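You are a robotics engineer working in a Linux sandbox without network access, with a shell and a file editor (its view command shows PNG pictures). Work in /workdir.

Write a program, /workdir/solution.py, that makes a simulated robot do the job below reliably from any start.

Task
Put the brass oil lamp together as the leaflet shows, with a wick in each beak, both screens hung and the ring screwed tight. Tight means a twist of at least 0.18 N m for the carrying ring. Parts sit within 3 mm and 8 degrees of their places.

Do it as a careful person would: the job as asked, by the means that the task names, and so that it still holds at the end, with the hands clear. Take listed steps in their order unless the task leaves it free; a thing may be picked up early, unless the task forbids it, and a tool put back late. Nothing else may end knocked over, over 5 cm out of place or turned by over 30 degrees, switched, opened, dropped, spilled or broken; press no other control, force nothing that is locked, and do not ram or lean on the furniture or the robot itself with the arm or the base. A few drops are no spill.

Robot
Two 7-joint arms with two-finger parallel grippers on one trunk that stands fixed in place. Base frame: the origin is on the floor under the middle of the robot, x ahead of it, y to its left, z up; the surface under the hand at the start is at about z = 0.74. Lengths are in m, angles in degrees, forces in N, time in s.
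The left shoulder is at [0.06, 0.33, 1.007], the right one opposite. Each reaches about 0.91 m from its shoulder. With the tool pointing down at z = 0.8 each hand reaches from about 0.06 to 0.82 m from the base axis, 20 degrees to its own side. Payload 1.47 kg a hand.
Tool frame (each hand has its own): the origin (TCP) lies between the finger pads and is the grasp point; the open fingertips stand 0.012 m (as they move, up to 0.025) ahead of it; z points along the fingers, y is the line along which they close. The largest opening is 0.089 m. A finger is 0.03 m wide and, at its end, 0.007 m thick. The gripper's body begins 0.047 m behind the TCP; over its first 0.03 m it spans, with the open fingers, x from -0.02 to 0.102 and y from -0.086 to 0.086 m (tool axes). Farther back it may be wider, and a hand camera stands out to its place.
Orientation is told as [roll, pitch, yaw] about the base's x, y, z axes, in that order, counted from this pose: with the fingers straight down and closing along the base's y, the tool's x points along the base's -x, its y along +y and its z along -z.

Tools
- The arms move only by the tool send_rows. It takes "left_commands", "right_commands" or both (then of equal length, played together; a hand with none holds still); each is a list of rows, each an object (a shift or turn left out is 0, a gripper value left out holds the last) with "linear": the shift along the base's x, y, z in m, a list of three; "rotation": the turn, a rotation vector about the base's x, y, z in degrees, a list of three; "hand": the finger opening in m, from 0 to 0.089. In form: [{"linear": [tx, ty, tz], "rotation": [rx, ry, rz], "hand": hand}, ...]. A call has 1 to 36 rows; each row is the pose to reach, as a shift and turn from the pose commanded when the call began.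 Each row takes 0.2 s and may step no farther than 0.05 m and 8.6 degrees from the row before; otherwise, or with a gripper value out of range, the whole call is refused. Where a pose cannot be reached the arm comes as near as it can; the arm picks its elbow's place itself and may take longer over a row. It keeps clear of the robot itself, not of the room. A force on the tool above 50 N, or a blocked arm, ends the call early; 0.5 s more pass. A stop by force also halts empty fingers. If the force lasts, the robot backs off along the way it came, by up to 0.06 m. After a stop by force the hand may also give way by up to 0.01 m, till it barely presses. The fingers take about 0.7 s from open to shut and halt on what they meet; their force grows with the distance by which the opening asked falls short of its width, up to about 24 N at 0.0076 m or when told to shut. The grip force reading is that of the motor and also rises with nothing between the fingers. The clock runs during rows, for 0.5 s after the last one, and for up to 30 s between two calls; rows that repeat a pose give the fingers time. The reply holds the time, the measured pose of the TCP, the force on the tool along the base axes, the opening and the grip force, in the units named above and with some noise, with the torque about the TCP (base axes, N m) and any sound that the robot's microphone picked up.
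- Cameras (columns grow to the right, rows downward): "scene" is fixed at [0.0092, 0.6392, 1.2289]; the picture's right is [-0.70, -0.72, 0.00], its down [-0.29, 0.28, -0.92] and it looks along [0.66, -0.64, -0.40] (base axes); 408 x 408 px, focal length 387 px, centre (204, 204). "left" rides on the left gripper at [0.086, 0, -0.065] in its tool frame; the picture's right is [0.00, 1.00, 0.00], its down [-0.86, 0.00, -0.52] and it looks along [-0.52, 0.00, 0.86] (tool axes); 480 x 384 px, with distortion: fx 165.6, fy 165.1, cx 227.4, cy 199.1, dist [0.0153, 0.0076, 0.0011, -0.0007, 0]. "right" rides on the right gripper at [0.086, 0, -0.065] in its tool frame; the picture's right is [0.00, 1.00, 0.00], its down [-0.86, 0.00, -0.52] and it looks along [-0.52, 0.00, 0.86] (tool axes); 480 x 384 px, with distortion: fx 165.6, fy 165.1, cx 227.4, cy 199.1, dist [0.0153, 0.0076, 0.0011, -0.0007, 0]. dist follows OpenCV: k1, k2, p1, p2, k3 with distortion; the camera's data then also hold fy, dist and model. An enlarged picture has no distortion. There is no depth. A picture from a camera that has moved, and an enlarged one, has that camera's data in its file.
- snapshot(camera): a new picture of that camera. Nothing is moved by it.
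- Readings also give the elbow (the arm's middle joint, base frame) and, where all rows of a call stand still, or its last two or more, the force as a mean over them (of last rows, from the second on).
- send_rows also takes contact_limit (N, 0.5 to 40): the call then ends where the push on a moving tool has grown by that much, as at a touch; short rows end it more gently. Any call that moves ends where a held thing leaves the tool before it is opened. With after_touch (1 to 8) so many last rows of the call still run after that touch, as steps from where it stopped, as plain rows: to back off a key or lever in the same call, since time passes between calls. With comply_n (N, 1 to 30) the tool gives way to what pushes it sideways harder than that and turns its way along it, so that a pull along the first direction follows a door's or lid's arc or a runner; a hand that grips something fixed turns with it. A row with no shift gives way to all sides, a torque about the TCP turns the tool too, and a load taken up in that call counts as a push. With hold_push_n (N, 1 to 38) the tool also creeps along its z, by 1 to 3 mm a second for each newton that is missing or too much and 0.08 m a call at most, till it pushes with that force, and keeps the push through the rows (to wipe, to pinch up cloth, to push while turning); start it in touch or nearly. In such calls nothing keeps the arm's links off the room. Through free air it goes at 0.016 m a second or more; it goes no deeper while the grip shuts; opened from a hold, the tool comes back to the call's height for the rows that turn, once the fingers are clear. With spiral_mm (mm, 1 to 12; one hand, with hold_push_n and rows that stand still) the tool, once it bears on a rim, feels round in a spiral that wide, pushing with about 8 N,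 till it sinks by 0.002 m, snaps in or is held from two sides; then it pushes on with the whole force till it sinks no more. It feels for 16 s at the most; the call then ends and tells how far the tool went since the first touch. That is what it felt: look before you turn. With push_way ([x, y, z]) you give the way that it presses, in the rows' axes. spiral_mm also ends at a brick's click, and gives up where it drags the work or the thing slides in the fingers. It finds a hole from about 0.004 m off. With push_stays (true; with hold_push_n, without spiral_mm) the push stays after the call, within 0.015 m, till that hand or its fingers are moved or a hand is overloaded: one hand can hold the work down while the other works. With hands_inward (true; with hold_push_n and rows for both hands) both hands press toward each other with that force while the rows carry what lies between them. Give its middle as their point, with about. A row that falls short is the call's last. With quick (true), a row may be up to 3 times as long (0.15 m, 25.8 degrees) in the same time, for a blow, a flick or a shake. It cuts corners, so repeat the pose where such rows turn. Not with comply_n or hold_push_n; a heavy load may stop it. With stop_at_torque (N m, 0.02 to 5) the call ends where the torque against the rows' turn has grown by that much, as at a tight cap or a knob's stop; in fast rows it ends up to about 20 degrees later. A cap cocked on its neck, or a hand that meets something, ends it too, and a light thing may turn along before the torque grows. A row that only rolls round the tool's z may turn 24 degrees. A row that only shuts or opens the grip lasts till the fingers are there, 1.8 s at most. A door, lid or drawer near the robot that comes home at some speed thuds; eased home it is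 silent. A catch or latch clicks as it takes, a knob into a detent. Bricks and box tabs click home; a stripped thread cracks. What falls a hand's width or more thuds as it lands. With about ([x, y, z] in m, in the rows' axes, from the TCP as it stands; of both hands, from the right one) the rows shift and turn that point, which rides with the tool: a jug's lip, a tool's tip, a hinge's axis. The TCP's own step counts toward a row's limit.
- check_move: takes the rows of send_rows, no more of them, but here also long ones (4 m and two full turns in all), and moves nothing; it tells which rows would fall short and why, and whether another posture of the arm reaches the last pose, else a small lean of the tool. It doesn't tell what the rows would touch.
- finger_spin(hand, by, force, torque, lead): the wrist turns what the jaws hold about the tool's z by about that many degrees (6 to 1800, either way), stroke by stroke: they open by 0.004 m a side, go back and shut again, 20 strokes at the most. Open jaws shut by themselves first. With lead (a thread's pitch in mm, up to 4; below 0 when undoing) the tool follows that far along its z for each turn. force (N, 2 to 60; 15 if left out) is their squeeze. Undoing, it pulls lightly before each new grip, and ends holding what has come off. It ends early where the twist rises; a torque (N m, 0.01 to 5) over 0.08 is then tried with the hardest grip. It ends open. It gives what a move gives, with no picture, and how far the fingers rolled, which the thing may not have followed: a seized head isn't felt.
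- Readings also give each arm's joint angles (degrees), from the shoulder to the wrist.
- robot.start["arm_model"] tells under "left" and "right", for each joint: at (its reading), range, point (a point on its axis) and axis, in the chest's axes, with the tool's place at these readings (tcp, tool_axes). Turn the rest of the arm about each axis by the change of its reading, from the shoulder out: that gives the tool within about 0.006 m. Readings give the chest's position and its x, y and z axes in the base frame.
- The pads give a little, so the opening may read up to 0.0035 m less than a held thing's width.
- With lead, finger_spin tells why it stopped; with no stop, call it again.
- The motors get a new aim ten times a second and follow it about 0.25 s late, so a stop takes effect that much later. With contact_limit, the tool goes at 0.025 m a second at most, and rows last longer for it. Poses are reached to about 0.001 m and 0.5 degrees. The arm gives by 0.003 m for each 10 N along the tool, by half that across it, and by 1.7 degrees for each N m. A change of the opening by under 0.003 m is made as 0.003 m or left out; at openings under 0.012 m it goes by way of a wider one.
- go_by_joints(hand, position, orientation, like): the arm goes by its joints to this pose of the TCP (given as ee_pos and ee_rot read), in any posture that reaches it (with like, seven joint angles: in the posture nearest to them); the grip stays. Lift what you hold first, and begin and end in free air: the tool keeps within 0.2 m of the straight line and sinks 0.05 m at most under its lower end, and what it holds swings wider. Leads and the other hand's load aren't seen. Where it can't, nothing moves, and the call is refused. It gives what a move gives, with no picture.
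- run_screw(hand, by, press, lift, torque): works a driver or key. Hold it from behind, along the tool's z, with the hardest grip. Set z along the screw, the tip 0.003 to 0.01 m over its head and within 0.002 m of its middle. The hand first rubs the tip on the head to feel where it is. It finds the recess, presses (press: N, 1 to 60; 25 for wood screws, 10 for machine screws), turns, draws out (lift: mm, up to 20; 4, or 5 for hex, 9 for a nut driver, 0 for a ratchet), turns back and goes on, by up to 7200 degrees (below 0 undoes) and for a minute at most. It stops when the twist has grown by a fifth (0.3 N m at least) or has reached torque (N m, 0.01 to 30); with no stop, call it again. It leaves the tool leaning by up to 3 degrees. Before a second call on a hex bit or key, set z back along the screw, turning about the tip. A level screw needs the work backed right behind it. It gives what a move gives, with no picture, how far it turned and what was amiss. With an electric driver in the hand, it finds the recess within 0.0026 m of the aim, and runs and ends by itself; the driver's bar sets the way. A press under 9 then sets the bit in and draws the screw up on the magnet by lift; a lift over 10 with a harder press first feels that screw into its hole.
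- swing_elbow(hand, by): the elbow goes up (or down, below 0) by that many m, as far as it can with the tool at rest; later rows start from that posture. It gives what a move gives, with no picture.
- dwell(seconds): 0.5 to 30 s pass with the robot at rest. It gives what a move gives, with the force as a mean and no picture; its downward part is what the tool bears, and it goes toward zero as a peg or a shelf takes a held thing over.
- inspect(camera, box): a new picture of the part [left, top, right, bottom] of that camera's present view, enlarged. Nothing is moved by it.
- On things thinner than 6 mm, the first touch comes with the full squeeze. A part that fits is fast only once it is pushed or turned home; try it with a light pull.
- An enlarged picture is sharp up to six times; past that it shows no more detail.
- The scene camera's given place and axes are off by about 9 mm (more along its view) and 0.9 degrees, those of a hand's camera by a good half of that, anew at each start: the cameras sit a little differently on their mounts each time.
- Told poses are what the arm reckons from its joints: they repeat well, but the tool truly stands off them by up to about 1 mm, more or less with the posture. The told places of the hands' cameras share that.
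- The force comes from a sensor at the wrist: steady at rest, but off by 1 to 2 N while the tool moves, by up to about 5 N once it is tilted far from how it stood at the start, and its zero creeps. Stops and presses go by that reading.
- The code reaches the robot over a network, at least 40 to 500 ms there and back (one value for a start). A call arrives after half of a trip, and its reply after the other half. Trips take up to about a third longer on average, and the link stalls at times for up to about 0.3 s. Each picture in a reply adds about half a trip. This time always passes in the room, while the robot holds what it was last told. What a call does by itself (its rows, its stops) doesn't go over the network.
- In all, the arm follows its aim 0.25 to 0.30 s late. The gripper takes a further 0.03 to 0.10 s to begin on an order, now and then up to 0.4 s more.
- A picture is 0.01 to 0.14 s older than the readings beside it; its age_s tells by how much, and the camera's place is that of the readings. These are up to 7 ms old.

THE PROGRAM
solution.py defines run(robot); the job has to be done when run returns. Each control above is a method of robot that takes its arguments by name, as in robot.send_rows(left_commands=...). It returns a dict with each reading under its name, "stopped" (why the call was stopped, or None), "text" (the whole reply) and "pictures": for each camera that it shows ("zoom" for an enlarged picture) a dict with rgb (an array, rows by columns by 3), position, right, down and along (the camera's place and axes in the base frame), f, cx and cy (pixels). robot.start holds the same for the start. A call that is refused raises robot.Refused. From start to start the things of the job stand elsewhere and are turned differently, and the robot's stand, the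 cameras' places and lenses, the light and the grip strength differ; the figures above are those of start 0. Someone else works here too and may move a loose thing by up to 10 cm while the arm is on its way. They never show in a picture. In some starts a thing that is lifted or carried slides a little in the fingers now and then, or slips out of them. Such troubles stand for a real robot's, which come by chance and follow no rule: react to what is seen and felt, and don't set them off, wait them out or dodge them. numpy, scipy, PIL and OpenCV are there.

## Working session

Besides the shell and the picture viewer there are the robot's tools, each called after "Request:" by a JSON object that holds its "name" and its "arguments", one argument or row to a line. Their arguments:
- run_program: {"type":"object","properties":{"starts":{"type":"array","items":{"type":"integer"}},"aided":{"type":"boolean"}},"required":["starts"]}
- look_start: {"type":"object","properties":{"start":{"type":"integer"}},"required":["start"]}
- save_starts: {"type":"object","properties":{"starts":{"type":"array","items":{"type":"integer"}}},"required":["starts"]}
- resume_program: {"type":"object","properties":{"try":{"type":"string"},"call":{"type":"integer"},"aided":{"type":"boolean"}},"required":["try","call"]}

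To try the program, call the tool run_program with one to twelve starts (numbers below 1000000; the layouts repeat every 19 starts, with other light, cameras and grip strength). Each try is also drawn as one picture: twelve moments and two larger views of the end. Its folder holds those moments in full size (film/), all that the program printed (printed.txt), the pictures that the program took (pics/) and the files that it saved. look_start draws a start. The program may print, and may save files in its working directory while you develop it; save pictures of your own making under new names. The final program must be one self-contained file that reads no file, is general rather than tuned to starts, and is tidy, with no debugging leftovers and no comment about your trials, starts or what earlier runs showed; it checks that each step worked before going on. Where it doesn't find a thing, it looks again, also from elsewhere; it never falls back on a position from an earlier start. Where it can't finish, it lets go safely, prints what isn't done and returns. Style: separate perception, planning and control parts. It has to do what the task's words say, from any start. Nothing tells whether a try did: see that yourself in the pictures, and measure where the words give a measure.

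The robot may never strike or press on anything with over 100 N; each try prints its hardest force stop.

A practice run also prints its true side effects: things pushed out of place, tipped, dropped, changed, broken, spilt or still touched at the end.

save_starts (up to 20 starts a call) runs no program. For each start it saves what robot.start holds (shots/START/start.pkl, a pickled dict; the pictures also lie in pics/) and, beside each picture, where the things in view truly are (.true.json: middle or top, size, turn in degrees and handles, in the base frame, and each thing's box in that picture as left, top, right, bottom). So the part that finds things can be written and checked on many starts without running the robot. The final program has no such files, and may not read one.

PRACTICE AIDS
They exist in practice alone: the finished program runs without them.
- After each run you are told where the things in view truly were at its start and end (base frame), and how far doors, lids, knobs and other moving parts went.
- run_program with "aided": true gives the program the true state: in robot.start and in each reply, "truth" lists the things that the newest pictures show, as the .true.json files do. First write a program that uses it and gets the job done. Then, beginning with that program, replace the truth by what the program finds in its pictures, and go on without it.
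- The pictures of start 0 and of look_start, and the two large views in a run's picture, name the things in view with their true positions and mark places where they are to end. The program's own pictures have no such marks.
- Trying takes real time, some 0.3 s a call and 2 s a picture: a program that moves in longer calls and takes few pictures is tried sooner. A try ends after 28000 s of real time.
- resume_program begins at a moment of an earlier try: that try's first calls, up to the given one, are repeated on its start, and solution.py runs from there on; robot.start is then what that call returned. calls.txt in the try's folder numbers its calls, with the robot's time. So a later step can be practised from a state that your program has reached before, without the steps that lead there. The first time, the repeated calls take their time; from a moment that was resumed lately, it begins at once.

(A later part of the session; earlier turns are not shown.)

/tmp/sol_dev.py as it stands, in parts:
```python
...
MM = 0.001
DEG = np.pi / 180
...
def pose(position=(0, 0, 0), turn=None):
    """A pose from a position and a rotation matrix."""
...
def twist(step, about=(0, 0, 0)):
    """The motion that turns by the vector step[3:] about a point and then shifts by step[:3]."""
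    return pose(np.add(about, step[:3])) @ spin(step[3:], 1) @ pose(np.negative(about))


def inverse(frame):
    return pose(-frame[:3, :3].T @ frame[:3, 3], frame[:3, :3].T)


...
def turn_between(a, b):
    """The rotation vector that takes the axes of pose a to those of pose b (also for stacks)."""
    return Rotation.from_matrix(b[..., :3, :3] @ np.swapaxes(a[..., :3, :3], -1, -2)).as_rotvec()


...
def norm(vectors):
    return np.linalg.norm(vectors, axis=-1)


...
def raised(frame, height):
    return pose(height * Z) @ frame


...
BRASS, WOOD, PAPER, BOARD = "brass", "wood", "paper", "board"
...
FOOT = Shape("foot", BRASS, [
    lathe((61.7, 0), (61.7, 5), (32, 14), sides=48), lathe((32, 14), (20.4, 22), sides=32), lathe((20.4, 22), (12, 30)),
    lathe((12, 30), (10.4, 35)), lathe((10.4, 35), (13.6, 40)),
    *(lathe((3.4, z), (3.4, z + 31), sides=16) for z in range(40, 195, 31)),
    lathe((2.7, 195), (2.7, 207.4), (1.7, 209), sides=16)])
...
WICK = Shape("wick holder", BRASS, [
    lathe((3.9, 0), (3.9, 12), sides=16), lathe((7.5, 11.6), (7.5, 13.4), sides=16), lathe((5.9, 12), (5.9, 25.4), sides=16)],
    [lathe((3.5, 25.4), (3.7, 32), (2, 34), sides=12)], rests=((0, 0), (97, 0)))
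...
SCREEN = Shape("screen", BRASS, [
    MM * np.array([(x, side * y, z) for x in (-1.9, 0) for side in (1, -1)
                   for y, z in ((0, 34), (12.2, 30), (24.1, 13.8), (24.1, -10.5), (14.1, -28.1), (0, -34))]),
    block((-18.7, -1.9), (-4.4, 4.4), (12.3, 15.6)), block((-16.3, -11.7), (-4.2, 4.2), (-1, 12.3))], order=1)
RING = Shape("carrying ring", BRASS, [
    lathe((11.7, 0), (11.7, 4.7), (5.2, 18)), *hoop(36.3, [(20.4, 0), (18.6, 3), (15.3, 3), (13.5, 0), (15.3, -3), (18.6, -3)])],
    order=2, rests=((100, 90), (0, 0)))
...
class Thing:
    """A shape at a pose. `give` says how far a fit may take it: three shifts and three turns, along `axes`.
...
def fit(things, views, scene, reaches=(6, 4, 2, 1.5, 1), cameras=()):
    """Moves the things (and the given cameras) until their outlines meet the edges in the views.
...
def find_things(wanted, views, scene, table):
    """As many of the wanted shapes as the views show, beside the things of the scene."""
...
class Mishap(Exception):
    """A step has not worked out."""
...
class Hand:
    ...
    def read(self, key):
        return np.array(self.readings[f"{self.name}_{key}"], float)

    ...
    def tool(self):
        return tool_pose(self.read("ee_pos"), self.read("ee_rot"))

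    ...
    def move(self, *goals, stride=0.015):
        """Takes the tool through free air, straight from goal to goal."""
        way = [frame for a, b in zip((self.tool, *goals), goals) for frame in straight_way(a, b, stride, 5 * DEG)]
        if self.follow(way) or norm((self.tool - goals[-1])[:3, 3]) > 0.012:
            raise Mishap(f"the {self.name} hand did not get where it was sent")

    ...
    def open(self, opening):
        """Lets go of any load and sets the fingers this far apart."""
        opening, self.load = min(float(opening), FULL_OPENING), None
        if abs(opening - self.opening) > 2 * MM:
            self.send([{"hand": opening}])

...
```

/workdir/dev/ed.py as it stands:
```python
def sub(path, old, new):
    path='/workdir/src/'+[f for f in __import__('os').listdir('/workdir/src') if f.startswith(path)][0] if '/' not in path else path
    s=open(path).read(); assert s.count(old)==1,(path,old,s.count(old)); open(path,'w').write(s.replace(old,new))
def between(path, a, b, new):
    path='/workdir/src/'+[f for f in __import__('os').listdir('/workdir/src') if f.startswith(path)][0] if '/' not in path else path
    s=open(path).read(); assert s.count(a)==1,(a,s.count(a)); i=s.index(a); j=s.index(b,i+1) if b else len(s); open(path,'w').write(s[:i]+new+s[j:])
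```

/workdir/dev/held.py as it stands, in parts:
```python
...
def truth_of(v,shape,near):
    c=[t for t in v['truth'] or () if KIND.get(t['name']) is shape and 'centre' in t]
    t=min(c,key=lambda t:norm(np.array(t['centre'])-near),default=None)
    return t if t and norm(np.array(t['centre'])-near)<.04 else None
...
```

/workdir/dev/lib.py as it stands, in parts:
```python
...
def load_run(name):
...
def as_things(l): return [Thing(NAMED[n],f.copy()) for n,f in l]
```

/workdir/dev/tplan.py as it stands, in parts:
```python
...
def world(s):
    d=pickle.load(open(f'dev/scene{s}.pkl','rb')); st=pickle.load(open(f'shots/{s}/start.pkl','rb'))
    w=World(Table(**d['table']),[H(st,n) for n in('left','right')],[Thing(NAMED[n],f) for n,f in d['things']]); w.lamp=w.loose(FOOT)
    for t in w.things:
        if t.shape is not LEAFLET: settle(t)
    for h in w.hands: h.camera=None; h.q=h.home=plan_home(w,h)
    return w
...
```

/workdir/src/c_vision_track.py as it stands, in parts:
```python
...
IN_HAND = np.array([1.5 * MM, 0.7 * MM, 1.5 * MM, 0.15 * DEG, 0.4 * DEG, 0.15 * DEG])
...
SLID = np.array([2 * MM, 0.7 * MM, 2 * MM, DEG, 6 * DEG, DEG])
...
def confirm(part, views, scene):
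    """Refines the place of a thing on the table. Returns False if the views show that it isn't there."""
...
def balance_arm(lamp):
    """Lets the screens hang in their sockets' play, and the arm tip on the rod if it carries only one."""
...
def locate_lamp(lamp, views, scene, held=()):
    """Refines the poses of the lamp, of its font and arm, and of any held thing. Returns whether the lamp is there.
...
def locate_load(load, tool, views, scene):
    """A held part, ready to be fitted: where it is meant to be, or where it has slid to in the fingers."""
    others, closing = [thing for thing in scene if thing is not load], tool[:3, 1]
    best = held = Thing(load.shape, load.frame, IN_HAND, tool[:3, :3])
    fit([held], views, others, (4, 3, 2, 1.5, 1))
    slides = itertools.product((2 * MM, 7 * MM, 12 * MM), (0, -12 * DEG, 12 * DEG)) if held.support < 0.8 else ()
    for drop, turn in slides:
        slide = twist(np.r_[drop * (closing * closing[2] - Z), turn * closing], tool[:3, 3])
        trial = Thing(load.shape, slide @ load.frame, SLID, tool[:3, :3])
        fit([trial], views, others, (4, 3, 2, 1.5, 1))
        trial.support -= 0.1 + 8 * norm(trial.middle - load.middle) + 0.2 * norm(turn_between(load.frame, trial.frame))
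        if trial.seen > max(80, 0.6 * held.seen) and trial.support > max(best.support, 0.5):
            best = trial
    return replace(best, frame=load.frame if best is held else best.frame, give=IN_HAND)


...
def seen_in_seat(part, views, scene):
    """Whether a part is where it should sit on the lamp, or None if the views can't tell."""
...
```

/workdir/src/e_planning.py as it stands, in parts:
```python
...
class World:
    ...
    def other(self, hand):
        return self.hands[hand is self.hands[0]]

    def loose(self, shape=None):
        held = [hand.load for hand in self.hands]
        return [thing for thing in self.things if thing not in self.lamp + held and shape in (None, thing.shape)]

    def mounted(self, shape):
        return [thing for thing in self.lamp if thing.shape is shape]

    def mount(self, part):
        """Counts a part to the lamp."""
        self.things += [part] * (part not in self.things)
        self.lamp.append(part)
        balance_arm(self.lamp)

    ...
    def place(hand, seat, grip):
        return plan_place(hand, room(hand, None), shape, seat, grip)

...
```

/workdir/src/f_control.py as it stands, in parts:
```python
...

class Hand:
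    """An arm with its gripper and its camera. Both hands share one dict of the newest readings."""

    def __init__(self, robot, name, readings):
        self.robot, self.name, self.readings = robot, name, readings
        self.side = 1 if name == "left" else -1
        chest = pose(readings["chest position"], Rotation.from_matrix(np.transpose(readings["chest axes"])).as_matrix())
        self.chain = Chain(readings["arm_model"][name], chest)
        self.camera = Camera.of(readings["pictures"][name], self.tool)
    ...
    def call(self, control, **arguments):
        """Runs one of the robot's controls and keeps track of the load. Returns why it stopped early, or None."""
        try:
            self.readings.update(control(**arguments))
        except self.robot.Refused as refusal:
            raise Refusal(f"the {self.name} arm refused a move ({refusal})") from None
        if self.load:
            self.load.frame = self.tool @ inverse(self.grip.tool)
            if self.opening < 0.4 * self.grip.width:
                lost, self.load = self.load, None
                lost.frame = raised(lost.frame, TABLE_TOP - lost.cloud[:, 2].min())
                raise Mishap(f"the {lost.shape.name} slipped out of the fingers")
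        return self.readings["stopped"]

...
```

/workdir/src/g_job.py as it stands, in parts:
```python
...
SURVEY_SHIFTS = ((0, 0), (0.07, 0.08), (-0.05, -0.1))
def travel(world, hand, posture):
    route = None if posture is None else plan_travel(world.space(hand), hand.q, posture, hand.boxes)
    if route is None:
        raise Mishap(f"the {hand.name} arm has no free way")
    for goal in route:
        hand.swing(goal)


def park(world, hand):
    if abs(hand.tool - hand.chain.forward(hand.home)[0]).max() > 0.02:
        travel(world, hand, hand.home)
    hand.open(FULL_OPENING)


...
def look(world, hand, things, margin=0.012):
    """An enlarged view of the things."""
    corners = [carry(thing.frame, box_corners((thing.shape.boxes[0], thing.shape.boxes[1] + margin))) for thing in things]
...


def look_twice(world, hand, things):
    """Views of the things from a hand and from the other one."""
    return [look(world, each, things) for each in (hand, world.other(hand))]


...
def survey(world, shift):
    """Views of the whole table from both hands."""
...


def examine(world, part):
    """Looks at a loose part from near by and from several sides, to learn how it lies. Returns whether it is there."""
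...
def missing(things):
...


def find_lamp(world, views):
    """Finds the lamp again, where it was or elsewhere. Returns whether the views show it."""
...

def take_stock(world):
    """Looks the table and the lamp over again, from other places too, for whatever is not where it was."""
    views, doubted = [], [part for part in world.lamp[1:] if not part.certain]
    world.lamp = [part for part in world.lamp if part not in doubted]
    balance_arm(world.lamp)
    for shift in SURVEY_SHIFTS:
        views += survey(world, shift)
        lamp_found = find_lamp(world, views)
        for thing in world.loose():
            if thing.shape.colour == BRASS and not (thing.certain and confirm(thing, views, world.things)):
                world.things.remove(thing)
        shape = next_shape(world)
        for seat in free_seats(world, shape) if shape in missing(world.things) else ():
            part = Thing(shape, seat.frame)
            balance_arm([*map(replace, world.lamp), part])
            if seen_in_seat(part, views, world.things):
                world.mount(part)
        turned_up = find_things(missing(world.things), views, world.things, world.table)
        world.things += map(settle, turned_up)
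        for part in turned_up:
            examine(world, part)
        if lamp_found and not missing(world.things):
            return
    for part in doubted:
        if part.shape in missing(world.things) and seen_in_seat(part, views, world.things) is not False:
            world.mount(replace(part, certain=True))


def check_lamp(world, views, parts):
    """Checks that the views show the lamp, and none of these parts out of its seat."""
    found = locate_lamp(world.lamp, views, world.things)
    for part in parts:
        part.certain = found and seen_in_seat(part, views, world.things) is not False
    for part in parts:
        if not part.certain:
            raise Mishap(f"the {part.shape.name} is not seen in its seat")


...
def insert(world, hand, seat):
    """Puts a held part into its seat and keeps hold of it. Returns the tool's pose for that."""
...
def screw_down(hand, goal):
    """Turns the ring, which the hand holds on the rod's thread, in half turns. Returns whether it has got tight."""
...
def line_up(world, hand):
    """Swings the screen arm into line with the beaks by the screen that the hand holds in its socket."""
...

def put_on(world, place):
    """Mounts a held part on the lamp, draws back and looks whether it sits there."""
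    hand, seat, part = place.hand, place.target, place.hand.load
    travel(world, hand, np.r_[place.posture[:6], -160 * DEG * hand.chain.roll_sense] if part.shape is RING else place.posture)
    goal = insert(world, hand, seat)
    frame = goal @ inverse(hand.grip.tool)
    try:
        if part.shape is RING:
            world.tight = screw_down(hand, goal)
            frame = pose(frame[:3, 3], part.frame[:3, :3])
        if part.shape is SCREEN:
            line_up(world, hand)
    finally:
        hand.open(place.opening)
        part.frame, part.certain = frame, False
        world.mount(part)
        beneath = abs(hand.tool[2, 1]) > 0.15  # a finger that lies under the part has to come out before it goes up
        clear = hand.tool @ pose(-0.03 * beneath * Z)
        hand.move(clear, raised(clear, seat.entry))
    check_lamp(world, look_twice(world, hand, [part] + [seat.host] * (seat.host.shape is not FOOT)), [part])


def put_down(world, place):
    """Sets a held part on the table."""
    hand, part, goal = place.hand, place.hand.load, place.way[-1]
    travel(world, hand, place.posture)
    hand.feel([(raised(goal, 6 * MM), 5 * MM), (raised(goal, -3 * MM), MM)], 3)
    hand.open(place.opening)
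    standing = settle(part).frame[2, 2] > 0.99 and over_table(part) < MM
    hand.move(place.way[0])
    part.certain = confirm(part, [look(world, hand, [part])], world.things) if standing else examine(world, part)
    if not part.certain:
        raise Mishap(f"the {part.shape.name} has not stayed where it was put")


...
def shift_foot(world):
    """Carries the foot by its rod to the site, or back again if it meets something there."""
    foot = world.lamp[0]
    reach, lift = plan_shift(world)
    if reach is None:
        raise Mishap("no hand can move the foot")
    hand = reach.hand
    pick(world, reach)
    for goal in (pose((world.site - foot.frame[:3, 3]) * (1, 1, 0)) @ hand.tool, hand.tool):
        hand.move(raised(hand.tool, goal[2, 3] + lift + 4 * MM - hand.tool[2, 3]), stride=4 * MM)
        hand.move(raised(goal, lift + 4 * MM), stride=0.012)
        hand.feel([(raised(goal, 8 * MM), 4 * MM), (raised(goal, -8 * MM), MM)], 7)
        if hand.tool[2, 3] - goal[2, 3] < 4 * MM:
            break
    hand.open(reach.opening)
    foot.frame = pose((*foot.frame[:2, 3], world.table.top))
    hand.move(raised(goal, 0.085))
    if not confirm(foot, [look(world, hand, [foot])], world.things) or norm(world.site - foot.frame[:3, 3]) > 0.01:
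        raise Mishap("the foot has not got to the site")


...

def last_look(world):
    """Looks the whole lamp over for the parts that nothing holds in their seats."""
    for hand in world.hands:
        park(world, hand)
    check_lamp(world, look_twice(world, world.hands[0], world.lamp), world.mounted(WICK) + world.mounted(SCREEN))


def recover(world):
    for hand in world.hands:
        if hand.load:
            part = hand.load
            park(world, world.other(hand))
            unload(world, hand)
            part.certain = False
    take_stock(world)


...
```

```bash
cd /workdir && n=$(grep -n "SCREW_DOWN" runs/027_start28/log.txt | head -1 | cut -d: -f1); sed -n "$((n-14)),$((n+62))p" runs/027_start28/log.txt | grep -v " zoom " | sed -E 's/ +/ /g; s/STOP stopped in row ([0-9]+) \([a-z]+ hand\): the force on the tool changed.*/TOUCH \1/; s/hold_push_n=3 stop_at_torque=0.12/SCREW/' | cut -c1-150; cat dev/ring.py; cat dev/held.py
```

```text
 379 t654 r rows n=1 P[ 310.4 -380. 1110.1] F[-0.1 0.6 1. ] T[-11. -1. -1.] g88.4 
PUT_ON <left grip [] cost 0.0 at [ 450. -78.8 1002.1] z[-0. 0. -1.]> 
 380 t656 l joints P[ 400.4 -142.4 1020.6] F[-0.4 -0.6 -0.5] T[11. -8. 2.] g6.7 
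 381 t658 l joints P[ 450.7 -78.1 1067.9] F[-0.4 -0.8 -0.7] T[13. -8. 1.] g6.7 
LOCATE#67 ring d[-0.8 -0.3 -0.6] r[ 0.1 -0.1 -0. ] s0.94/153 | foot [ 1.3 -0.9] | font 0.2 | arm 0.2 
 384 t662 l rows n=9 P[ 451. -81.3 1027.9] F[-0.3 -0.6 -0.2] T[12. -5. 2.] g6.7 
LOCATE#68 ring d[ 0.3 0.2 -0.3] r[ 0. -0. -0.] s0.91/143 | foot [-0. 0.2] | font 0.0 | arm -0.0 
 387 t663 l rows n=2 P[ 451.6 -79.6 1023.2] F[-0.5 -0.7 -0.3] T[12. -8. 0.] g6.7 
 388 t666 l rows n=28 contact_limit=4.5 P[ 451.7 -80. 1011.8] F[-0.8 -0.8 -0.8] T[ 17. -10. 1.] g6.7 TOUCH 12
 389 t673 l rows n=2 hold_push_n=5 spiral_mm=2.5 push_way=[0, 0, -1] P[ 449.7 -77.9 1005.2] F[ 2.7 -3.5 -1.2] T[16. -6. -1.] g6.7 STOP stopped in row 
SCREW_DOWN left 
 390 t678 l rows n=23 SCREW P[ 450.3 -78.1 1004.4] F[ 1.7 -1.2 3.4] T[ 9. -17. 5.] g6.7 
 391 t680 l rows n=1 P[ 450. -78.1 1004.2] F[-0.3 -0.9 -0.1] T[14. -6. 1.] g57.5 
 392 t682 l rows n=9 P[ 448.4 -77.9 1001.2] F[-0.1 -1.1 0. ] T[16. -4. 2.] g57.5 
 393 t683 l rows n=1 P[ 452.1 -79.4 1001.6] F[-0.5 -0.8 -0.3] T[13. -7. 1.] g57.5 
 394 t684 l rows n=1 P[ 451.5 -79.8 1001.9] F[-1.9 -1.1 -0.1] T[ 9. -3. 1.] g6.7 
 395 t689 l rows n=23 SCREW P[ 450.8 -77.5 1001.5] F[-4.6 3.5 3.2] T[34. 13. 2.] g6.7 
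 396 t691 l rows n=1 P[ 450.7 -77.1 1001.2] F[-0.2 -1. 0. ] T[16. -5. 0.] g57.5 
 397 t694 l rows n=9 P[ 451.9 -79.9 1000.9] F[-0.7 -0.7 -0.3] T[ 14. -13. 1.] g57.5 
 398 t695 l rows n=1 P[ 451.6 -80. 1001.1] F[-0.8 -0.7 -0.2] T[ 12. -12. 1.] g57.5 
 399 t696 l rows n=1 P[ 452. -80.1 1001.3] F[ 0.2 -0.3 0.1] T[ 10. -11. -1.] g6.7 
 400 t702 l rows n=23 SCREW P[ 451.1 -77.6 1001.2] F[-2.8 4.9 2.9] T[28. 7. 2.] g6.7 
 401 t704 l rows n=1 P[ 450.8 -76.9 1000.9] F[-0.2 -0.9 0. ] T[15. -4. 0.] g58.0 
 402 t707 l rows n=9 P[ 451.8 -80.4 1000.5] F[-0.4 -0.6 0. ] T[11. -8. 1.] g58.0 
 403 t708 l rows n=1 P[ 451.9 -80.1 1001.7] F[ 0. -1.1 0.1] T[18. 0. 0.] g58.0 
 404 t709 l rows n=1 P[ 452.1 -80. 1001.4] F[ 1. -0.7 0.2] T[15. 2. -1.] g6.7 
 405 t716 l rows n=23 SCREW P[ 451.8 -78.3 1001.3] F[-1.6 4.3 2.6] T[13. -1. 2.] g6.7 
 406 t718 l rows n=1 P[ 450.9 -77. 1000.8] F[-0.2 -0.8 -0.2] T[14. -4. 1.] g58.4 
 407 t721 l rows n=9 P[ 451.8 -80.4 1000.8] F[ 0.1 -1.2 0.7] T[20. -2. 1.] g58.4 
 408 t722 l rows n=1 P[ 451.7 -79.8 1001.6] F[-0.1 -1. 0.1] T[17. -1. 0.] g58.4 
 409 t723 l rows n=1 P[ 452.9 -79.4 1001.5] F[ 2. -0.7 0.4] T[15. -5. -2.] g6.7 
 410 t730 l rows n=23 SCREW P[ 451.9 -77.8 1001.2] F[-0.4 3.8 1.3] T[ 7. -9. 2.] g6.7 
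 411 t732 l rows n=1 P[ 452.4 -78. 1001.4] F[-0.2 -0.9 0.1] T[15. -3. 1.] g58.4 
 412 t734 l rows n=9 P[ 451.1 -80.3 1000.4] F[-0.2 -0.8 0. ] T[14. -4. 1.] g58.4 
 413 t735 l rows n=1 P[ 452.4 -79.5 1001.7] F[-0.3 -1. 0.1] T[17. -5. 1.] g58.4 
 414 t736 l rows n=1 P[ 452.7 -79.4 1001.5] F[ 1.7 0.2 -0.1] T[17. -7. 3.] g6.7 
 415 t742 l rows n=23 SCREW P[ 452.2 -77.4 1001.1] F[-0.9 4.1 3. ] T[34. 9. 3.] g6.7 
 416 t743 l rows n=1 P[ 452.4 -77.2 1001.1] F[-0.3 -0.9 -0.1] T[13. -6. 0.] g58.0 
 417 t746 l rows n=9 P[451.8 -79.7 999.8] F[-0.2 -0.7 0.1] T[13. -4. 2.] g58.0 
 418 t747 l rows n=1 P[ 452.1 -81.2 1001.4] F[-0.1 -0.9 0.1] T[15. -1. 1.] g58.0 
 419 t748 l rows n=1 P[ 453.3 -80.3 1001. ] F[ 2.5 -1.1 0.1] T[21. -6. 0.] g6.7 
 420 t754 l rows n=23 SCREW P[ 452.4 -77.9 1000.8] F[-2.6 5.4 4.8] T[29. 12. 4.] g6.7 
 421 t757 l rows n=1 P[ 452. -76.5 1000.6] F[-0.1 -1. 0. ] T[17. -2. 1.] g58.4 
 422 t759 l rows n=9 P[451.5 -80.7 999.1] F[-0.4 -1.2 -0.1] T[20. -5. 0.] g58.4 
 423 t760 l rows n=1 P[ 452.2 -80.2 1001.3] F[-0.4 -1.1 -0.1] T[17. -8. 0.] g58.4 
 424 t762 l rows n=1 P[ 453.3 -79.9 1001.1] F[ 2.4 -0.8 0.2] T[15. -6. 0.] g6.7 
 425 t768 l rows n=23 SCREW P[ 452.8 -77.9 1000.9] F[-0.9 4.7 2.6] T[13. -3. 12.] g6.7 
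 426 t769 l rows n=1 P[ 452.6 -77.4 1000.7] F[ 0. -0.9 0.3] T[15. -1. 1.] g18.5 
 427 t770 l rows n=1 P[ 452.7 -77.4 1000.6] F[-0.1 -1. 0.1] T[16. -2. 2.] g6.7 
 428 t771 l rows n=1 P[ 453. -77.8 1000.7] F[-1.3 4.5 2.3] T[13. 1. 16.] g7.1 
 429 t772 l rows n=1 P[ 454.6 -77.3 1000.9] F[1.3 3.1 1.2] T[ 1. 0. 14.] g7.1 
 430 t773 l rows n=1 P[ 454.6 -77.7 1001. ] F[2.5 3.2 1.2] T[13. 3. 16.] g7.1 
 431 t774 l rows n=1 P[ 455.6 -78.5 1000.8] F[ 3.8 -0.5 0.6] T[-2. -2. 23.] g7.1 
 432 t774 l rows n=1 P[ 452.2 -82.2 1000.6] F[ 2.3 -5.2 -0.1] T[10. -5. 18.] g7.1 
 433 t775 l rows n=1 P[ 452.1 -82.5 1000.5] F[ 1. -4.5 0.1] T[ 1. -2. 23.] g7.1 
 434 t776 l rows n=1 P[ 451.1 -82.1 1000.7] F[-0.2 -5. 0.7] T[ 9. 13. 31.] g7.1 
 435 t777 l rows n=1 P[ 451.3 -82.2 1000.7] F[-1. -4.1 1.3] T[ 5. 16. 34.] g7.1 
 436 t778 l rows n=1 P[ 452.3 -79.5 1000. ] F[-0.3 -1. -0.3] T[16. -7. 1.] g22.5 
 437 t780 l rows n=6 P[ 452.1 -80.2 1064.1] F[-0.4 -0.9 -0.3] T[15. -7. 0.] g22.5 
LAMP#69 | foot [0. 0.] | font 0.0 | arm 0.0 NO LAMP
MISHAP in put_on the carrying ring is not seen in its seat
MISHAP in mount_next the carrying ring is not seen in its seat
TAKE_STOCK 
 440 t783 l joints P[ 397.5 93.5 1062.4] F[ 0. -0.9 0.1] T[15. -3. 1.] g22.5 
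 441 t784 l rows n=1 P[ 397.6 93.3 1062.3] F[-0.4 -0.9 0. ] T[15. -7. 1.] g88.8 
 444 t786 l joints P[ 523.8 39.4 1075. ] F[-0.4 -1.5 -0.1] T[21. -8. 5.] g88.8 
 447 t790 l joints P[ 683.7 74.4 1050.5] F[-0.6 -1.2 0.2] T[17. -9. 4.] g88.8 
import sys,re
for r in sys.argv[1:]:
    L=open(f'/workdir/runs/{r}/log.txt').read().split('SCREW_DOWN')
    for part in L[1:]:
        rows=[l for l in re.split(r'\n(?:LAMP|MISHAP)',part)[0].split('\n') if ' rows ' in l]
        f=lambda l,k:[float(x) for x in re.search(k+r'\[([^]]*)\]',l).group(1).split()]
        last=max(i for i,l in enumerate(rows) if 'hold_push' in l)
        print(r,'strokes',sum('hold_push' in l for l in rows),'Tz',[round(f(l,' T')[2]) for l in rows[last:]],'Fxy max',max(round((f(l,' F')[0]**2+f(l,' F')[1]**2)**.5) for l in rows))
# held.py runs... : error of the held part's estimate against the truth (only the notable ones)
exec(open('/workdir/dev/lib.py').read())
def truth_of(v,shape,near):
    c=[t for t in v['truth'] or () if KIND.get(t['name']) is shape and 'centre' in t]
    t=min(c,key=lambda t:norm(np.array(t['centre'])-near),default=None)
    return t if t and norm(np.array(t['centre'])-near)<.04 else None
if __name__=='__main__':
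  for run in sys.argv[1:]:
    d,view,_=load_run(run); errs=[]
    for k,r in enumerate(d['log']):
        if r['kind']!='locate' or r['part'] in r['lamp']: continue
        p=as_things(r['after'])[r['part']]; p.frame=r['held']; v=d['views'][r['views'][0]]
        nominal=[x for x in as_things(v['things']) if x.shape is p.shape]; nominal=min(nominal,key=lambda x:norm(x.middle-p.middle))
        t=truth_of(v,p.shape,p.middle)
        if not t: continue
        e=(p.middle-t['centre'])*1000; s=(t['centre']-nominal.middle)*1000; errs.append(e)
        if norm(e)>2.5 or norm(s)>3 or abs(t['tilt']-tilt_of(p))>2.5: print(run,k,p.shape.name,'err',e.round(1),'tilt est/true',round(tilt_of(p)),t['tilt'],'slide',s.round(1),'nominal tilt',round(tilt_of(nominal)))
    print(run,'rms',np.sqrt(np.mean(np.square(errs),axis=0)),len(errs))
```

```bash
cd /workdir && export OMP_NUM_THREADS=1 OPENBLAS_NUM_THREADS=1 && python3 dev/ring.py $(ls runs | grep -E "^02[2-7]") 2>&1 | cut -c1-170; python3 dev/held.py 027_start37 027_start28 027_start20 027_start31 2>&1 | cut -c1-170
```

```text
022_start10 strokes 8 Tz [-11, -2, -2, 12, 14, 16, 22, 23, 28, 35, -1, -1] Fxy max 6
022_start18 strokes 8 Tz [-12, -1, 3, 12, 15, 16, 16, 21, 26, 35, -2, -1] Fxy max 6
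022_start6 strokes 8 Tz [3, 0, 1, 14, 15, 22, 19, 26, 29, 31, 0, 0] Fxy max 4
022_start8 strokes 8 Tz [-4, 0, 0, 12, 18, 16, 21, 22, 31, 37, -2, -1] Fxy max 4
023_start11 strokes 8 Tz [-5, 0, 0, 12, 13, 17, 16, 19, 26, 30, 2, 0] Fxy max 6
023_start13 strokes 8 Tz [11, -1, -1, 12, 15, 20, 24, 28, -1, -1] Fxy max 2
023_start14 strokes 8 Tz [-6, -2, -2, 10, 12, 16, 18, 20, 27, 30, -2, -2] Fxy max 5
024_start15 strokes 8 Tz [-6, 0, 0, 12, 14, 18, 22, 25, 36, 0, -2] Fxy max 3
024_start16 strokes 8 Tz [13, 1, 1, 13, 18, 20, 25, 27, 33, 1, 1] Fxy max 5
025_start0 strokes 8 Tz [10, -1, 0, 10, 14, 19, 21, 24, 31, 0, 0] Fxy max 5
025_start17 strokes 8 Tz [-7, 1, 1, 16, 19, 23, 24, 28, 36, 1, 1] Fxy max 5
026_start1 strokes 8 Tz [10, -4, -3, 12, 13, 18, 21, 23, 27, -4, -4] Fxy max 6
027_start20 strokes 8 Tz [-11, 0, -1, 13, 12, 12, 18, 26, 30, 0, 0] Fxy max 5
027_start28 strokes 8 Tz [12, 1, 2, 16, 14, 16, 23, 18, 23, 31, 34, 1, 0] Fxy max 6
027_start31 strokes 8 Tz [-9, 1, 4, 11, 16, 17, 21, 29, 30, 2, 2] Fxy max 6
027_start37 strokes 8 Tz [-1, 0, -1, 13, 14, 19, 21, 28, 32, 0, 0] Fxy max 6
027_start37 51 screen arm err [-0.3  1.   0.8] tilt est/true 0 0 slide [-0.7  0.3 -3.3] nominal tilt 0
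027_start37 55 screen err [ 0.5 -1.4  9.5] tilt est/true 0 4 slide [-0.3  1.1 -9.6] nominal tilt 0
027_start37 56 screen err [ 0.8 -1.2  9. ] tilt est/true 0 4 slide [-0.3  0.7 -9. ] nominal tilt 0
027_start37 57 screen err [ 1.3 -1.6  9.2] tilt est/true 1 5 slide [-1.5  1.1 -9.3] nominal tilt 1
027_start37 58 screen err [ 1.2 -1.1  8.9] tilt est/true 0 5 slide [-1.3  1.2 -8.9] nominal tilt 0
027_start37 59 screen err [-0.9  1.6  8.1] tilt est/true 1 3 slide [-0.3  0.5 -8.4] nominal tilt 0
027_start37 60 screen err [-0.8  1.3  7.1] tilt est/true 0 2 slide [ 0.5 -1.  -7.2] nominal tilt 0
027_start37 76 screen err [ 0.1 -1.7 -2.3] tilt est/true 3 0 slide [-0.4  0.5  1. ] nominal tilt 0
027_start37 77 screen err [ 1.  -2.  -2.7] tilt est/true 0 3 slide [-0.8  2.2  2.5] nominal tilt 0
027_start37 rms [0.67 0.93 3.84] 32
027_start28 rms [0.62 0.63 0.73] 26
027_start20 24 baluster err [-1.  -0.7 -2.3] tilt est/true 0 1 slide [0.1 1.4 1.8] nominal tilt 0
027_start20 69 wick holder err [-2.9 -2.1  0.4] tilt est/true 0 2 slide [2.  1.1 0. ] nominal tilt 0
027_start20 80 wick holder err [0.5 0.5 1.3] tilt est/true 0 3 slide [ 0.5 -0.2 -0.5] nominal tilt 0
027_start20 81 wick holder err [1.1 0.7 1.5] tilt est/true 0 3 slide [-0.8 -0.9 -1.1] nominal tilt 0
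027_start20 95 screen err [-1.4  0.8  0.4] tilt est/true 3 0 slide [-0.2  0.9 -0.3] nominal tilt 0
027_start20 96 screen err [-0.5  1.4  0.4] tilt est/true 0 3 slide [ 0.8 -1.5 -0.3] nominal tilt 0
027_start20 102 screen err [1.  0.1 0.8] tilt est/true 0 1 slide [-1.1  0.1 -3.9] nominal tilt 0
027_start20 rms [0.99 0.82 0.99] 28
027_start31 70 screen err [-0.   1.   0.7] tilt est/true 0 2 slide [-1.  -0.7 -4.2] nominal tilt 0
027_start31 rms [0.79 0.68 0.8 ] 26
```

```bash
cd /workdir && export OMP_NUM_THREADS=1 OPENBLAS_NUM_THREADS=1 && cat > dev/tslide.py <<'EOF'
# tslide.py RUNS : replays the search for slides and compares with the truth
__name__='x'; exec(open('/workdir/dev/held.py').read())
for run in sys.argv[1:]:
    d,view,_=load_run(run)
    for k,r in enumerate(d['log']):
        if r['kind']!='locate' or r['part'] in r['lamp']: continue
        p=as_things(r['after'])[r['part']]; v=d['views'][r['views'][0]]; sc=as_things(v['things']); tool=v['tool']
        load=min([x for x in sc if x.shape is p.shape],key=lambda x:norm(x.middle-p.middle)); t=truth_of(v,p.shape,p.middle)
        if not t: continue
        V=[view(n) for n in r['views']]; others=[x for x in sc if x is not load]; closing=tool[:3,1]
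        held = Thing(load.shape, load.frame, IN_HAND, tool[:3, :3]); fit([held], V, others, (4, 3, 2, 1.5, 1))
        e0=norm(held.middle-t['centre'])*1000
        if held.support>=.8 and e0<3.5: continue
        out=[]
        for drop, turn in itertools.product((2 * MM, 7 * MM, 12 * MM), (0, -12 * DEG, 12 * DEG)):
            slide = twist(np.r_[drop * (closing * closing[2] - Z), turn * closing], tool[:3, 3])
            trial = Thing(load.shape, slide @ load.frame, SLID, tool[:3, :3]); fit([trial], V, others, (4, 3, 2, 1.5, 1))
            pen=0.1 + 8 * norm(trial.middle - load.middle) + 0.2 * norm(turn_between(load.frame, trial.frame))
            out.append((round(float(trial.support-pen),2),round(float(trial.support),2),trial.seen,round(float(norm(trial.middle-t['centre'])*1000),1)))
        b=max([o for o in out if o[2]>.6*held.seen] or out)
        if b[0]>held.support or e0>3.5: print(run,k,p.shape.name.split()[-1],'held',round(held.support,2),held.seen,'err',round(e0,1),'| best',b,'| nearest',min(out,key=lambda o:o[3]),flush=True)
EOF
(python3 dev/tslide.py 022_start6 022_start18 022_start8 022_start10 023_start11 023_start13 023_start14 024_start15 024_start16 025_start0 > /tmp/o1 2>&1 &) ; python3 dev/tslide.py 027_start20 027_start23 027_start25 027_start28 027_start31 027_start37 026_start9 026_start1 026_start4 025_start17 2>&1 | tail -40; sleep 15; cat /tmp/o1
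```

```text
027_start20 43 dish held 0.54 249 err 2.0 | best (0.72, 0.85, 252, 1.2) | nearest (0.72, 0.85, 252, 1.2)
027_start20 95 screen held 0.49 114 err 1.5 | best (0.65, 0.78, 117, 2.0) | nearest (0.54, 0.66, 110, 1.6)
027_start23 39 holder held 0.0 0 err 2.3 | best (0.26, 0.5, 4, 10.9) | nearest (-0.18, 0.0, 0, 2.4)
027_start23 46 holder held 0.55 22 err 2.0 | best (0.84, 1.0, 27, 1.3) | nearest (0.77, 0.93, 27, 1.2)
027_start23 47 holder held 0.79 20 err 1.7 | best (0.88, 1.0, 19, 1.6) | nearest (0.81, 0.95, 20, 1.3)
027_start25 56 screen held 0.7 126 err 0.9 | best (0.74, 0.86, 129, 1.1) | nearest (0.65, 0.76, 127, 0.9)
027_start28 7 dish held 0.58 223 err 1.8 | best (0.66, 0.78, 231, 1.1) | nearest (0.65, 0.77, 230, 1.1)
027_start28 33 holder held 0.74 19 err 0.9 | best (0.82, 0.94, 19, 0.5) | nearest (0.82, 0.94, 19, 0.5)
027_start28 52 screen held 0.34 116 err 0.9 | best (0.5, 0.62, 115, 1.2) | nearest (0.42, 0.54, 117, 0.3)
027_start28 62 screen held 0.53 75 err 0.8 | best (0.77, 0.91, 74, 2.7) | nearest (0.74, 0.86, 77, 1.9)
027_start28 63 screen held 0.48 59 err 1.1 | best (0.75, 0.9, 58, 2.8) | nearest (0.74, 0.88, 59, 1.8)
027_start31 46 holder held 0.78 9 err 1.0 | best (0.85, 0.98, 11, 1.2) | nearest (0.79, 0.91, 12, 1.0)
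027_start31 50 holder held 0.0 0 err 0.9 | best (0.43, 0.67, 8, 13.2) | nearest (0.13, 0.25, 4, 2.4)
027_start37 55 screen held 0.23 88 err 9.5 | best (0.55, 0.78, 72, 5.9) | nearest (0.37, 0.56, 71, 0.6)
027_start37 56 screen held 0.25 73 err 9.1 | best (0.47, 0.69, 74, 5.5) | nearest (0.41, 0.6, 70, 0.4)
027_start37 57 screen held 0.2 74 err 9.3 | best (0.34, 0.53, 68, 2.2) | nearest (0.32, 0.52, 66, 0.2)
027_start37 58 screen held 0.22 65 err 9.0 | best (0.48, 0.7, 67, 5.7) | nearest (0.4, 0.59, 68, 0.5)
027_start37 59 screen held 0.71 89 err 8.2 | best (0.83, 1.0, 75, 1.0) | nearest (0.83, 1.0, 75, 1.0)
027_start37 60 screen held 0.84 62 err 7.3 | best (0.84, 0.99, 62, 1.7) | nearest (0.83, 1.0, 61, 0.8)
027_start37 76 screen held 0.63 110 err 0.8 | best (0.66, 0.78, 110, 2.5) | nearest (0.65, 0.76, 119, 2.3)
026_start9 63 dish held 0.46 240 err 2.4 | best (0.78, 0.93, 244, 1.1) | nearest (0.78, 0.93, 243, 1.0)
026_start1 95 holder held 0.75 25 err 0.6 | best (0.81, 0.93, 23, 0.9) | nearest (0.74, 0.85, 24, 0.7)
026_start1 110 holder held 0.57 46 err 1.8 | best (0.63, 0.76, 45, 1.9) | nearest (0.6, 0.74, 52, 1.0)
022_start18 56 screen held 0.58 67 err 1.0 | best (0.6, 0.76, 67, 5.7) | nearest (0.47, 0.59, 70, 1.4)
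022_start18 69 screen held 0.71 126 err 1.6 | best (0.77, 0.89, 122, 0.5) | nearest (0.77, 0.89, 122, 0.5)
022_start8 26 holder held 0.0 0 err 0.7 | best (0.63, 0.75, 4, 1.2) | nearest (0.63, 0.75, 4, 1.2)
022_start10 49 cover held 0.68 116 err 1.9 | best (0.74, 0.85, 118, 1.0) | nearest (0.68, 0.79, 116, 0.9)
022_start10 64 screen held 0.35 60 err 3.7 | best (0.66, 0.83, 58, 1.8) | nearest (0.59, 0.76, 62, 0.9)
023_start11 36 holder held 0.0 0 err 1.5 | best (0.31, 0.5, 6, 11.0) | nearest (-0.12, 0.0, 0, 2.7)
023_start11 50 arm held 0.5 176 err 1.8 | best (0.59, 0.72, 182, 1.8) | nearest (0.17, 0.33, 195, 1.0)
023_start11 63 screen held 0.52 81 err 1.6 | best (0.53, 0.75, 76, 10.7) | nearest (0.48, 0.61, 82, 1.4)
023_start11 64 screen held 0.5 83 err 2.1 | best (0.52, 0.68, 75, 6.6) | nearest (0.49, 0.61, 79, 1.3)
023_start13 63 screen held 0.64 106 err 2.4 | best (0.66, 0.78, 105, 2.1) | nearest (0.66, 0.78, 105, 2.1)
023_start14 26 holder held 0.0 0 err 1.5 | best (0.04, 0.28, 4, 12.5) | nearest (-0.12, 0.0, 0, 3.0)
023_start14 35 holder held 0.29 7 err 1.3 | best (0.82, 1.0, 7, 6.5) | nearest (0.31, 0.43, 7, 2.4)
023_start14 62 screen held 0.94 70 err 3.6 | best (0.8, 0.93, 71, 4.3) | nearest (0.72, 0.86, 73, 2.8)
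023_start14 71 ring held 0.64 154 err 2.7 | best (0.67, 0.79, 184, 2.9) | nearest (0.67, 0.79, 184, 2.9)
024_start15 80 screen held 0.63 109 err 1.0 | best (0.72, 0.83, 110, 1.0) | nearest (0.72, 0.83, 110, 1.0)
024_start15 86 ring held 0.67 190 err 1.4 | best (0.71, 0.83, 159, 2.0) | nearest (0.7, 0.81, 159, 2.0)
024_start16 57 font held 0.72 331 err 2.0 | best (0.72, 0.83, 329, 1.9) | nearest (0.72, 0.83, 329, 1.9)
025_start0 54 holder held 0.75 4 err 1.1 | best (0.76, 0.94, 10, 4.6) | nearest (0.39, 0.5, 4, 0.9)
```

```bash
cd /workdir && export OMP_NUM_THREADS=1 OPENBLAS_NUM_THREADS=1 && python3 - <<'EOF'
exec(open('/workdir/dev/ed.py').read())
sub('c_vision_track', """        if trial.seen > max(80, 0.6 * held.seen) and""", """        if trial.seen > max(80 if held.support > 0.4 else 50, 0.6 * held.seen) and""")
between('g_', "def take_stock(world):", "def check_lamp(", '''def view_lamp(world):
    """Views of the whole lamp from where both hands wait."""
    for hand in world.hands:
        park(world, hand)
    return look_twice(world, world.hands[0], world.lamp, 0.04)


def take_stock(world):
    """Looks the table and the lamp over again, from other places too, for whatever is not where it was.

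    A doubted part counts to the lamp if it is seen in its seat, or if that is hidden and the part is nowhere else.
    """
    foot, views, hidden = world.lamp[0], [], []
    doubted = [(part.shape, inverse(foot.frame) @ part.frame) for part in world.lamp[1:] if not part.certain]
    world.lamp = [part for part in world.lamp if part.certain or part is foot]
    balance_arm(world.lamp)
    for shift in SURVEY_SHIFTS:
        views += survey(world, shift)
        lamp_found = find_lamp(world, views)
        for thing in world.loose():
            if thing.shape.colour == BRASS and not (thing.certain and confirm(thing, views, world.things)):
                world.things.remove(thing)
        if lamp_found and doubted:
            sights = view_lamp(world)
            locate_lamp(world.lamp, sights, world.things)
            for part in (Thing(shape, foot.frame @ seat) for shape, seat in doubted):
                balance_arm([*map(replace, world.lamp), part])
                seen = seen_in_seat(part, sights, world.things)
                hidden += [part] * (seen is None)
                if seen:
                    world.mount(part)
            doubted = []
        turned_up = find_things(missing(world.things), views, world.things, world.table)
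        world.things += map(settle, turned_up)
        for part in turned_up:
            examine(world, part)
        if lamp_found and not missing(world.things):
            return
    for part in hidden:
        if part.shape in missing(world.things):
            world.mount(part)


''')
sub('g_', '''def look_twice(world, hand, things):
    """Views of the things from a hand and from the other one."""
    return [look(world, each, things) for each in (hand, world.other(hand))]''', '''def look_twice(world, hand, things, margin=0.012):
    """Views of the things from a hand and from the other one."""
    return [look(world, each, things, margin) for each in (hand, world.other(hand))]''')
between('g_', "def last_look(world):", "def recover(", '''def last_look(world):
    """Looks the whole lamp over for the parts that nothing holds in their seats."""
    check_lamp(world, view_lamp(world), world.mounted(WICK) + world.mounted(SCREEN))


''')
between('g_', "def put_on(world, place):", "def put_down(", '''def leave(world, place, part, frame):
    """Lets go of a part that should now sit on the lamp in this pose, and draws back."""
    hand = place.hand
    hand.open(place.opening)
    part.frame, part.certain = frame, False
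    world.mount(part)
    beneath = abs(hand.tool[2, 1]) > 0.15  # a finger that lies under the part has to come out before it goes up
    clear = hand.tool @ pose(-0.03 * beneath * Z)
    hand.move(clear, raised(clear, max(place.way[0, 2, 3] - hand.tool[2, 3], 0.01)))


def put_on(world, place):
    """Mounts a held part on the lamp, draws back and looks whether it sits there."""
    hand, seat, part = place.hand, place.target, place.hand.load
    travel(world, hand, np.r_[place.posture[:6], -160 * DEG * hand.chain.roll_sense] if part.shape is RING else place.posture)
    try:
        goal = insert(world, hand, seat)
    except Slip:
        leave(world, place, part, seat.frame)
        raise
    frame = goal @ inverse(hand.grip.tool)
    try:
        if part.shape is RING:
            world.tight = screw_down(hand, goal)
            frame = pose(frame[:3, 3], part.frame[:3, :3])
        if part.shape is SCREEN:
            line_up(world, hand)
    finally:
        leave(world, place, part, frame)
    check_lamp(world, look_twice(world, hand, [part] + [seat.host] * (seat.host.shape is not FOOT)), [part])


''')
sub('f_', '''class Hand:''', '''class Slip(Mishap):
    """A part has left the fingers."""


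class Hand:''')
sub('f_', '''raise Mishap(f"the {lost.shape.name} slipped out of the fingers")''', '''raise Slip(f"the {lost.shape.name} slipped out of the fingers")''')
sub('g_', """        if hand.tool[2, 3] - goal[2, 3] < 4 * MM:
            break
    hand.open(reach.opening)
    foot.frame = pose((*foot.frame[:2, 3], world.table.top))
""", """        standing = Thing(FOOT, pose((*foot.frame[:2, 3], world.table.top)))
        if hand.tool[2, 3] - goal[2, 3] < 4 * MM or confirm(standing, [look(world, hand, [standing])], world.loose()):
            break
    hand.open(reach.opening)
    foot.frame = standing.frame
""")
EOF
grep -n "lamp = \|lamp\[0\]" src/g_job.py
```

```text
105:    world.lamp = world.loose(FOOT)
137:    foot, views, hidden = world.lamp[0], [], []
139:    world.lamp = [part for part in world.lamp if part.certain or part is foot]
429:    foot = world.lamp[0]
459:    if norm(world.site - world.lamp[0].frame[:3, 3]) > 2 * MM:
```

```bash
cd /workdir; ls; cat build.sh; wc -l src/*
```

```text
build.sh
dev
mont.py
pics
runs
shots
show.py
solution.py
src
start0
v
#!/bin/bash
# build.sh [dev [extra.py]]
cd /workdir
if [ "$1" = dev ]; then cat $(ls src/*.py | LC_ALL=C sort) $2 dev/wrap.py > solution.py; else cat $(ls src/*.py | LC_ALL=C sort) > solution.py; fi
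python3 -m py_compile solution.py && wc -l solution.py; rm -rf __pycache__
   107 src/a_geometry.py
   126 src/b_shapes.py
   298 src/c_vision.py
   309 src/c_vision_find.py
   146 src/c_vision_track.py
   269 src/d_kinematics.py
   524 src/e_planning.py
   142 src/f_control.py
   531 src/g_job.py
  2452 total
```

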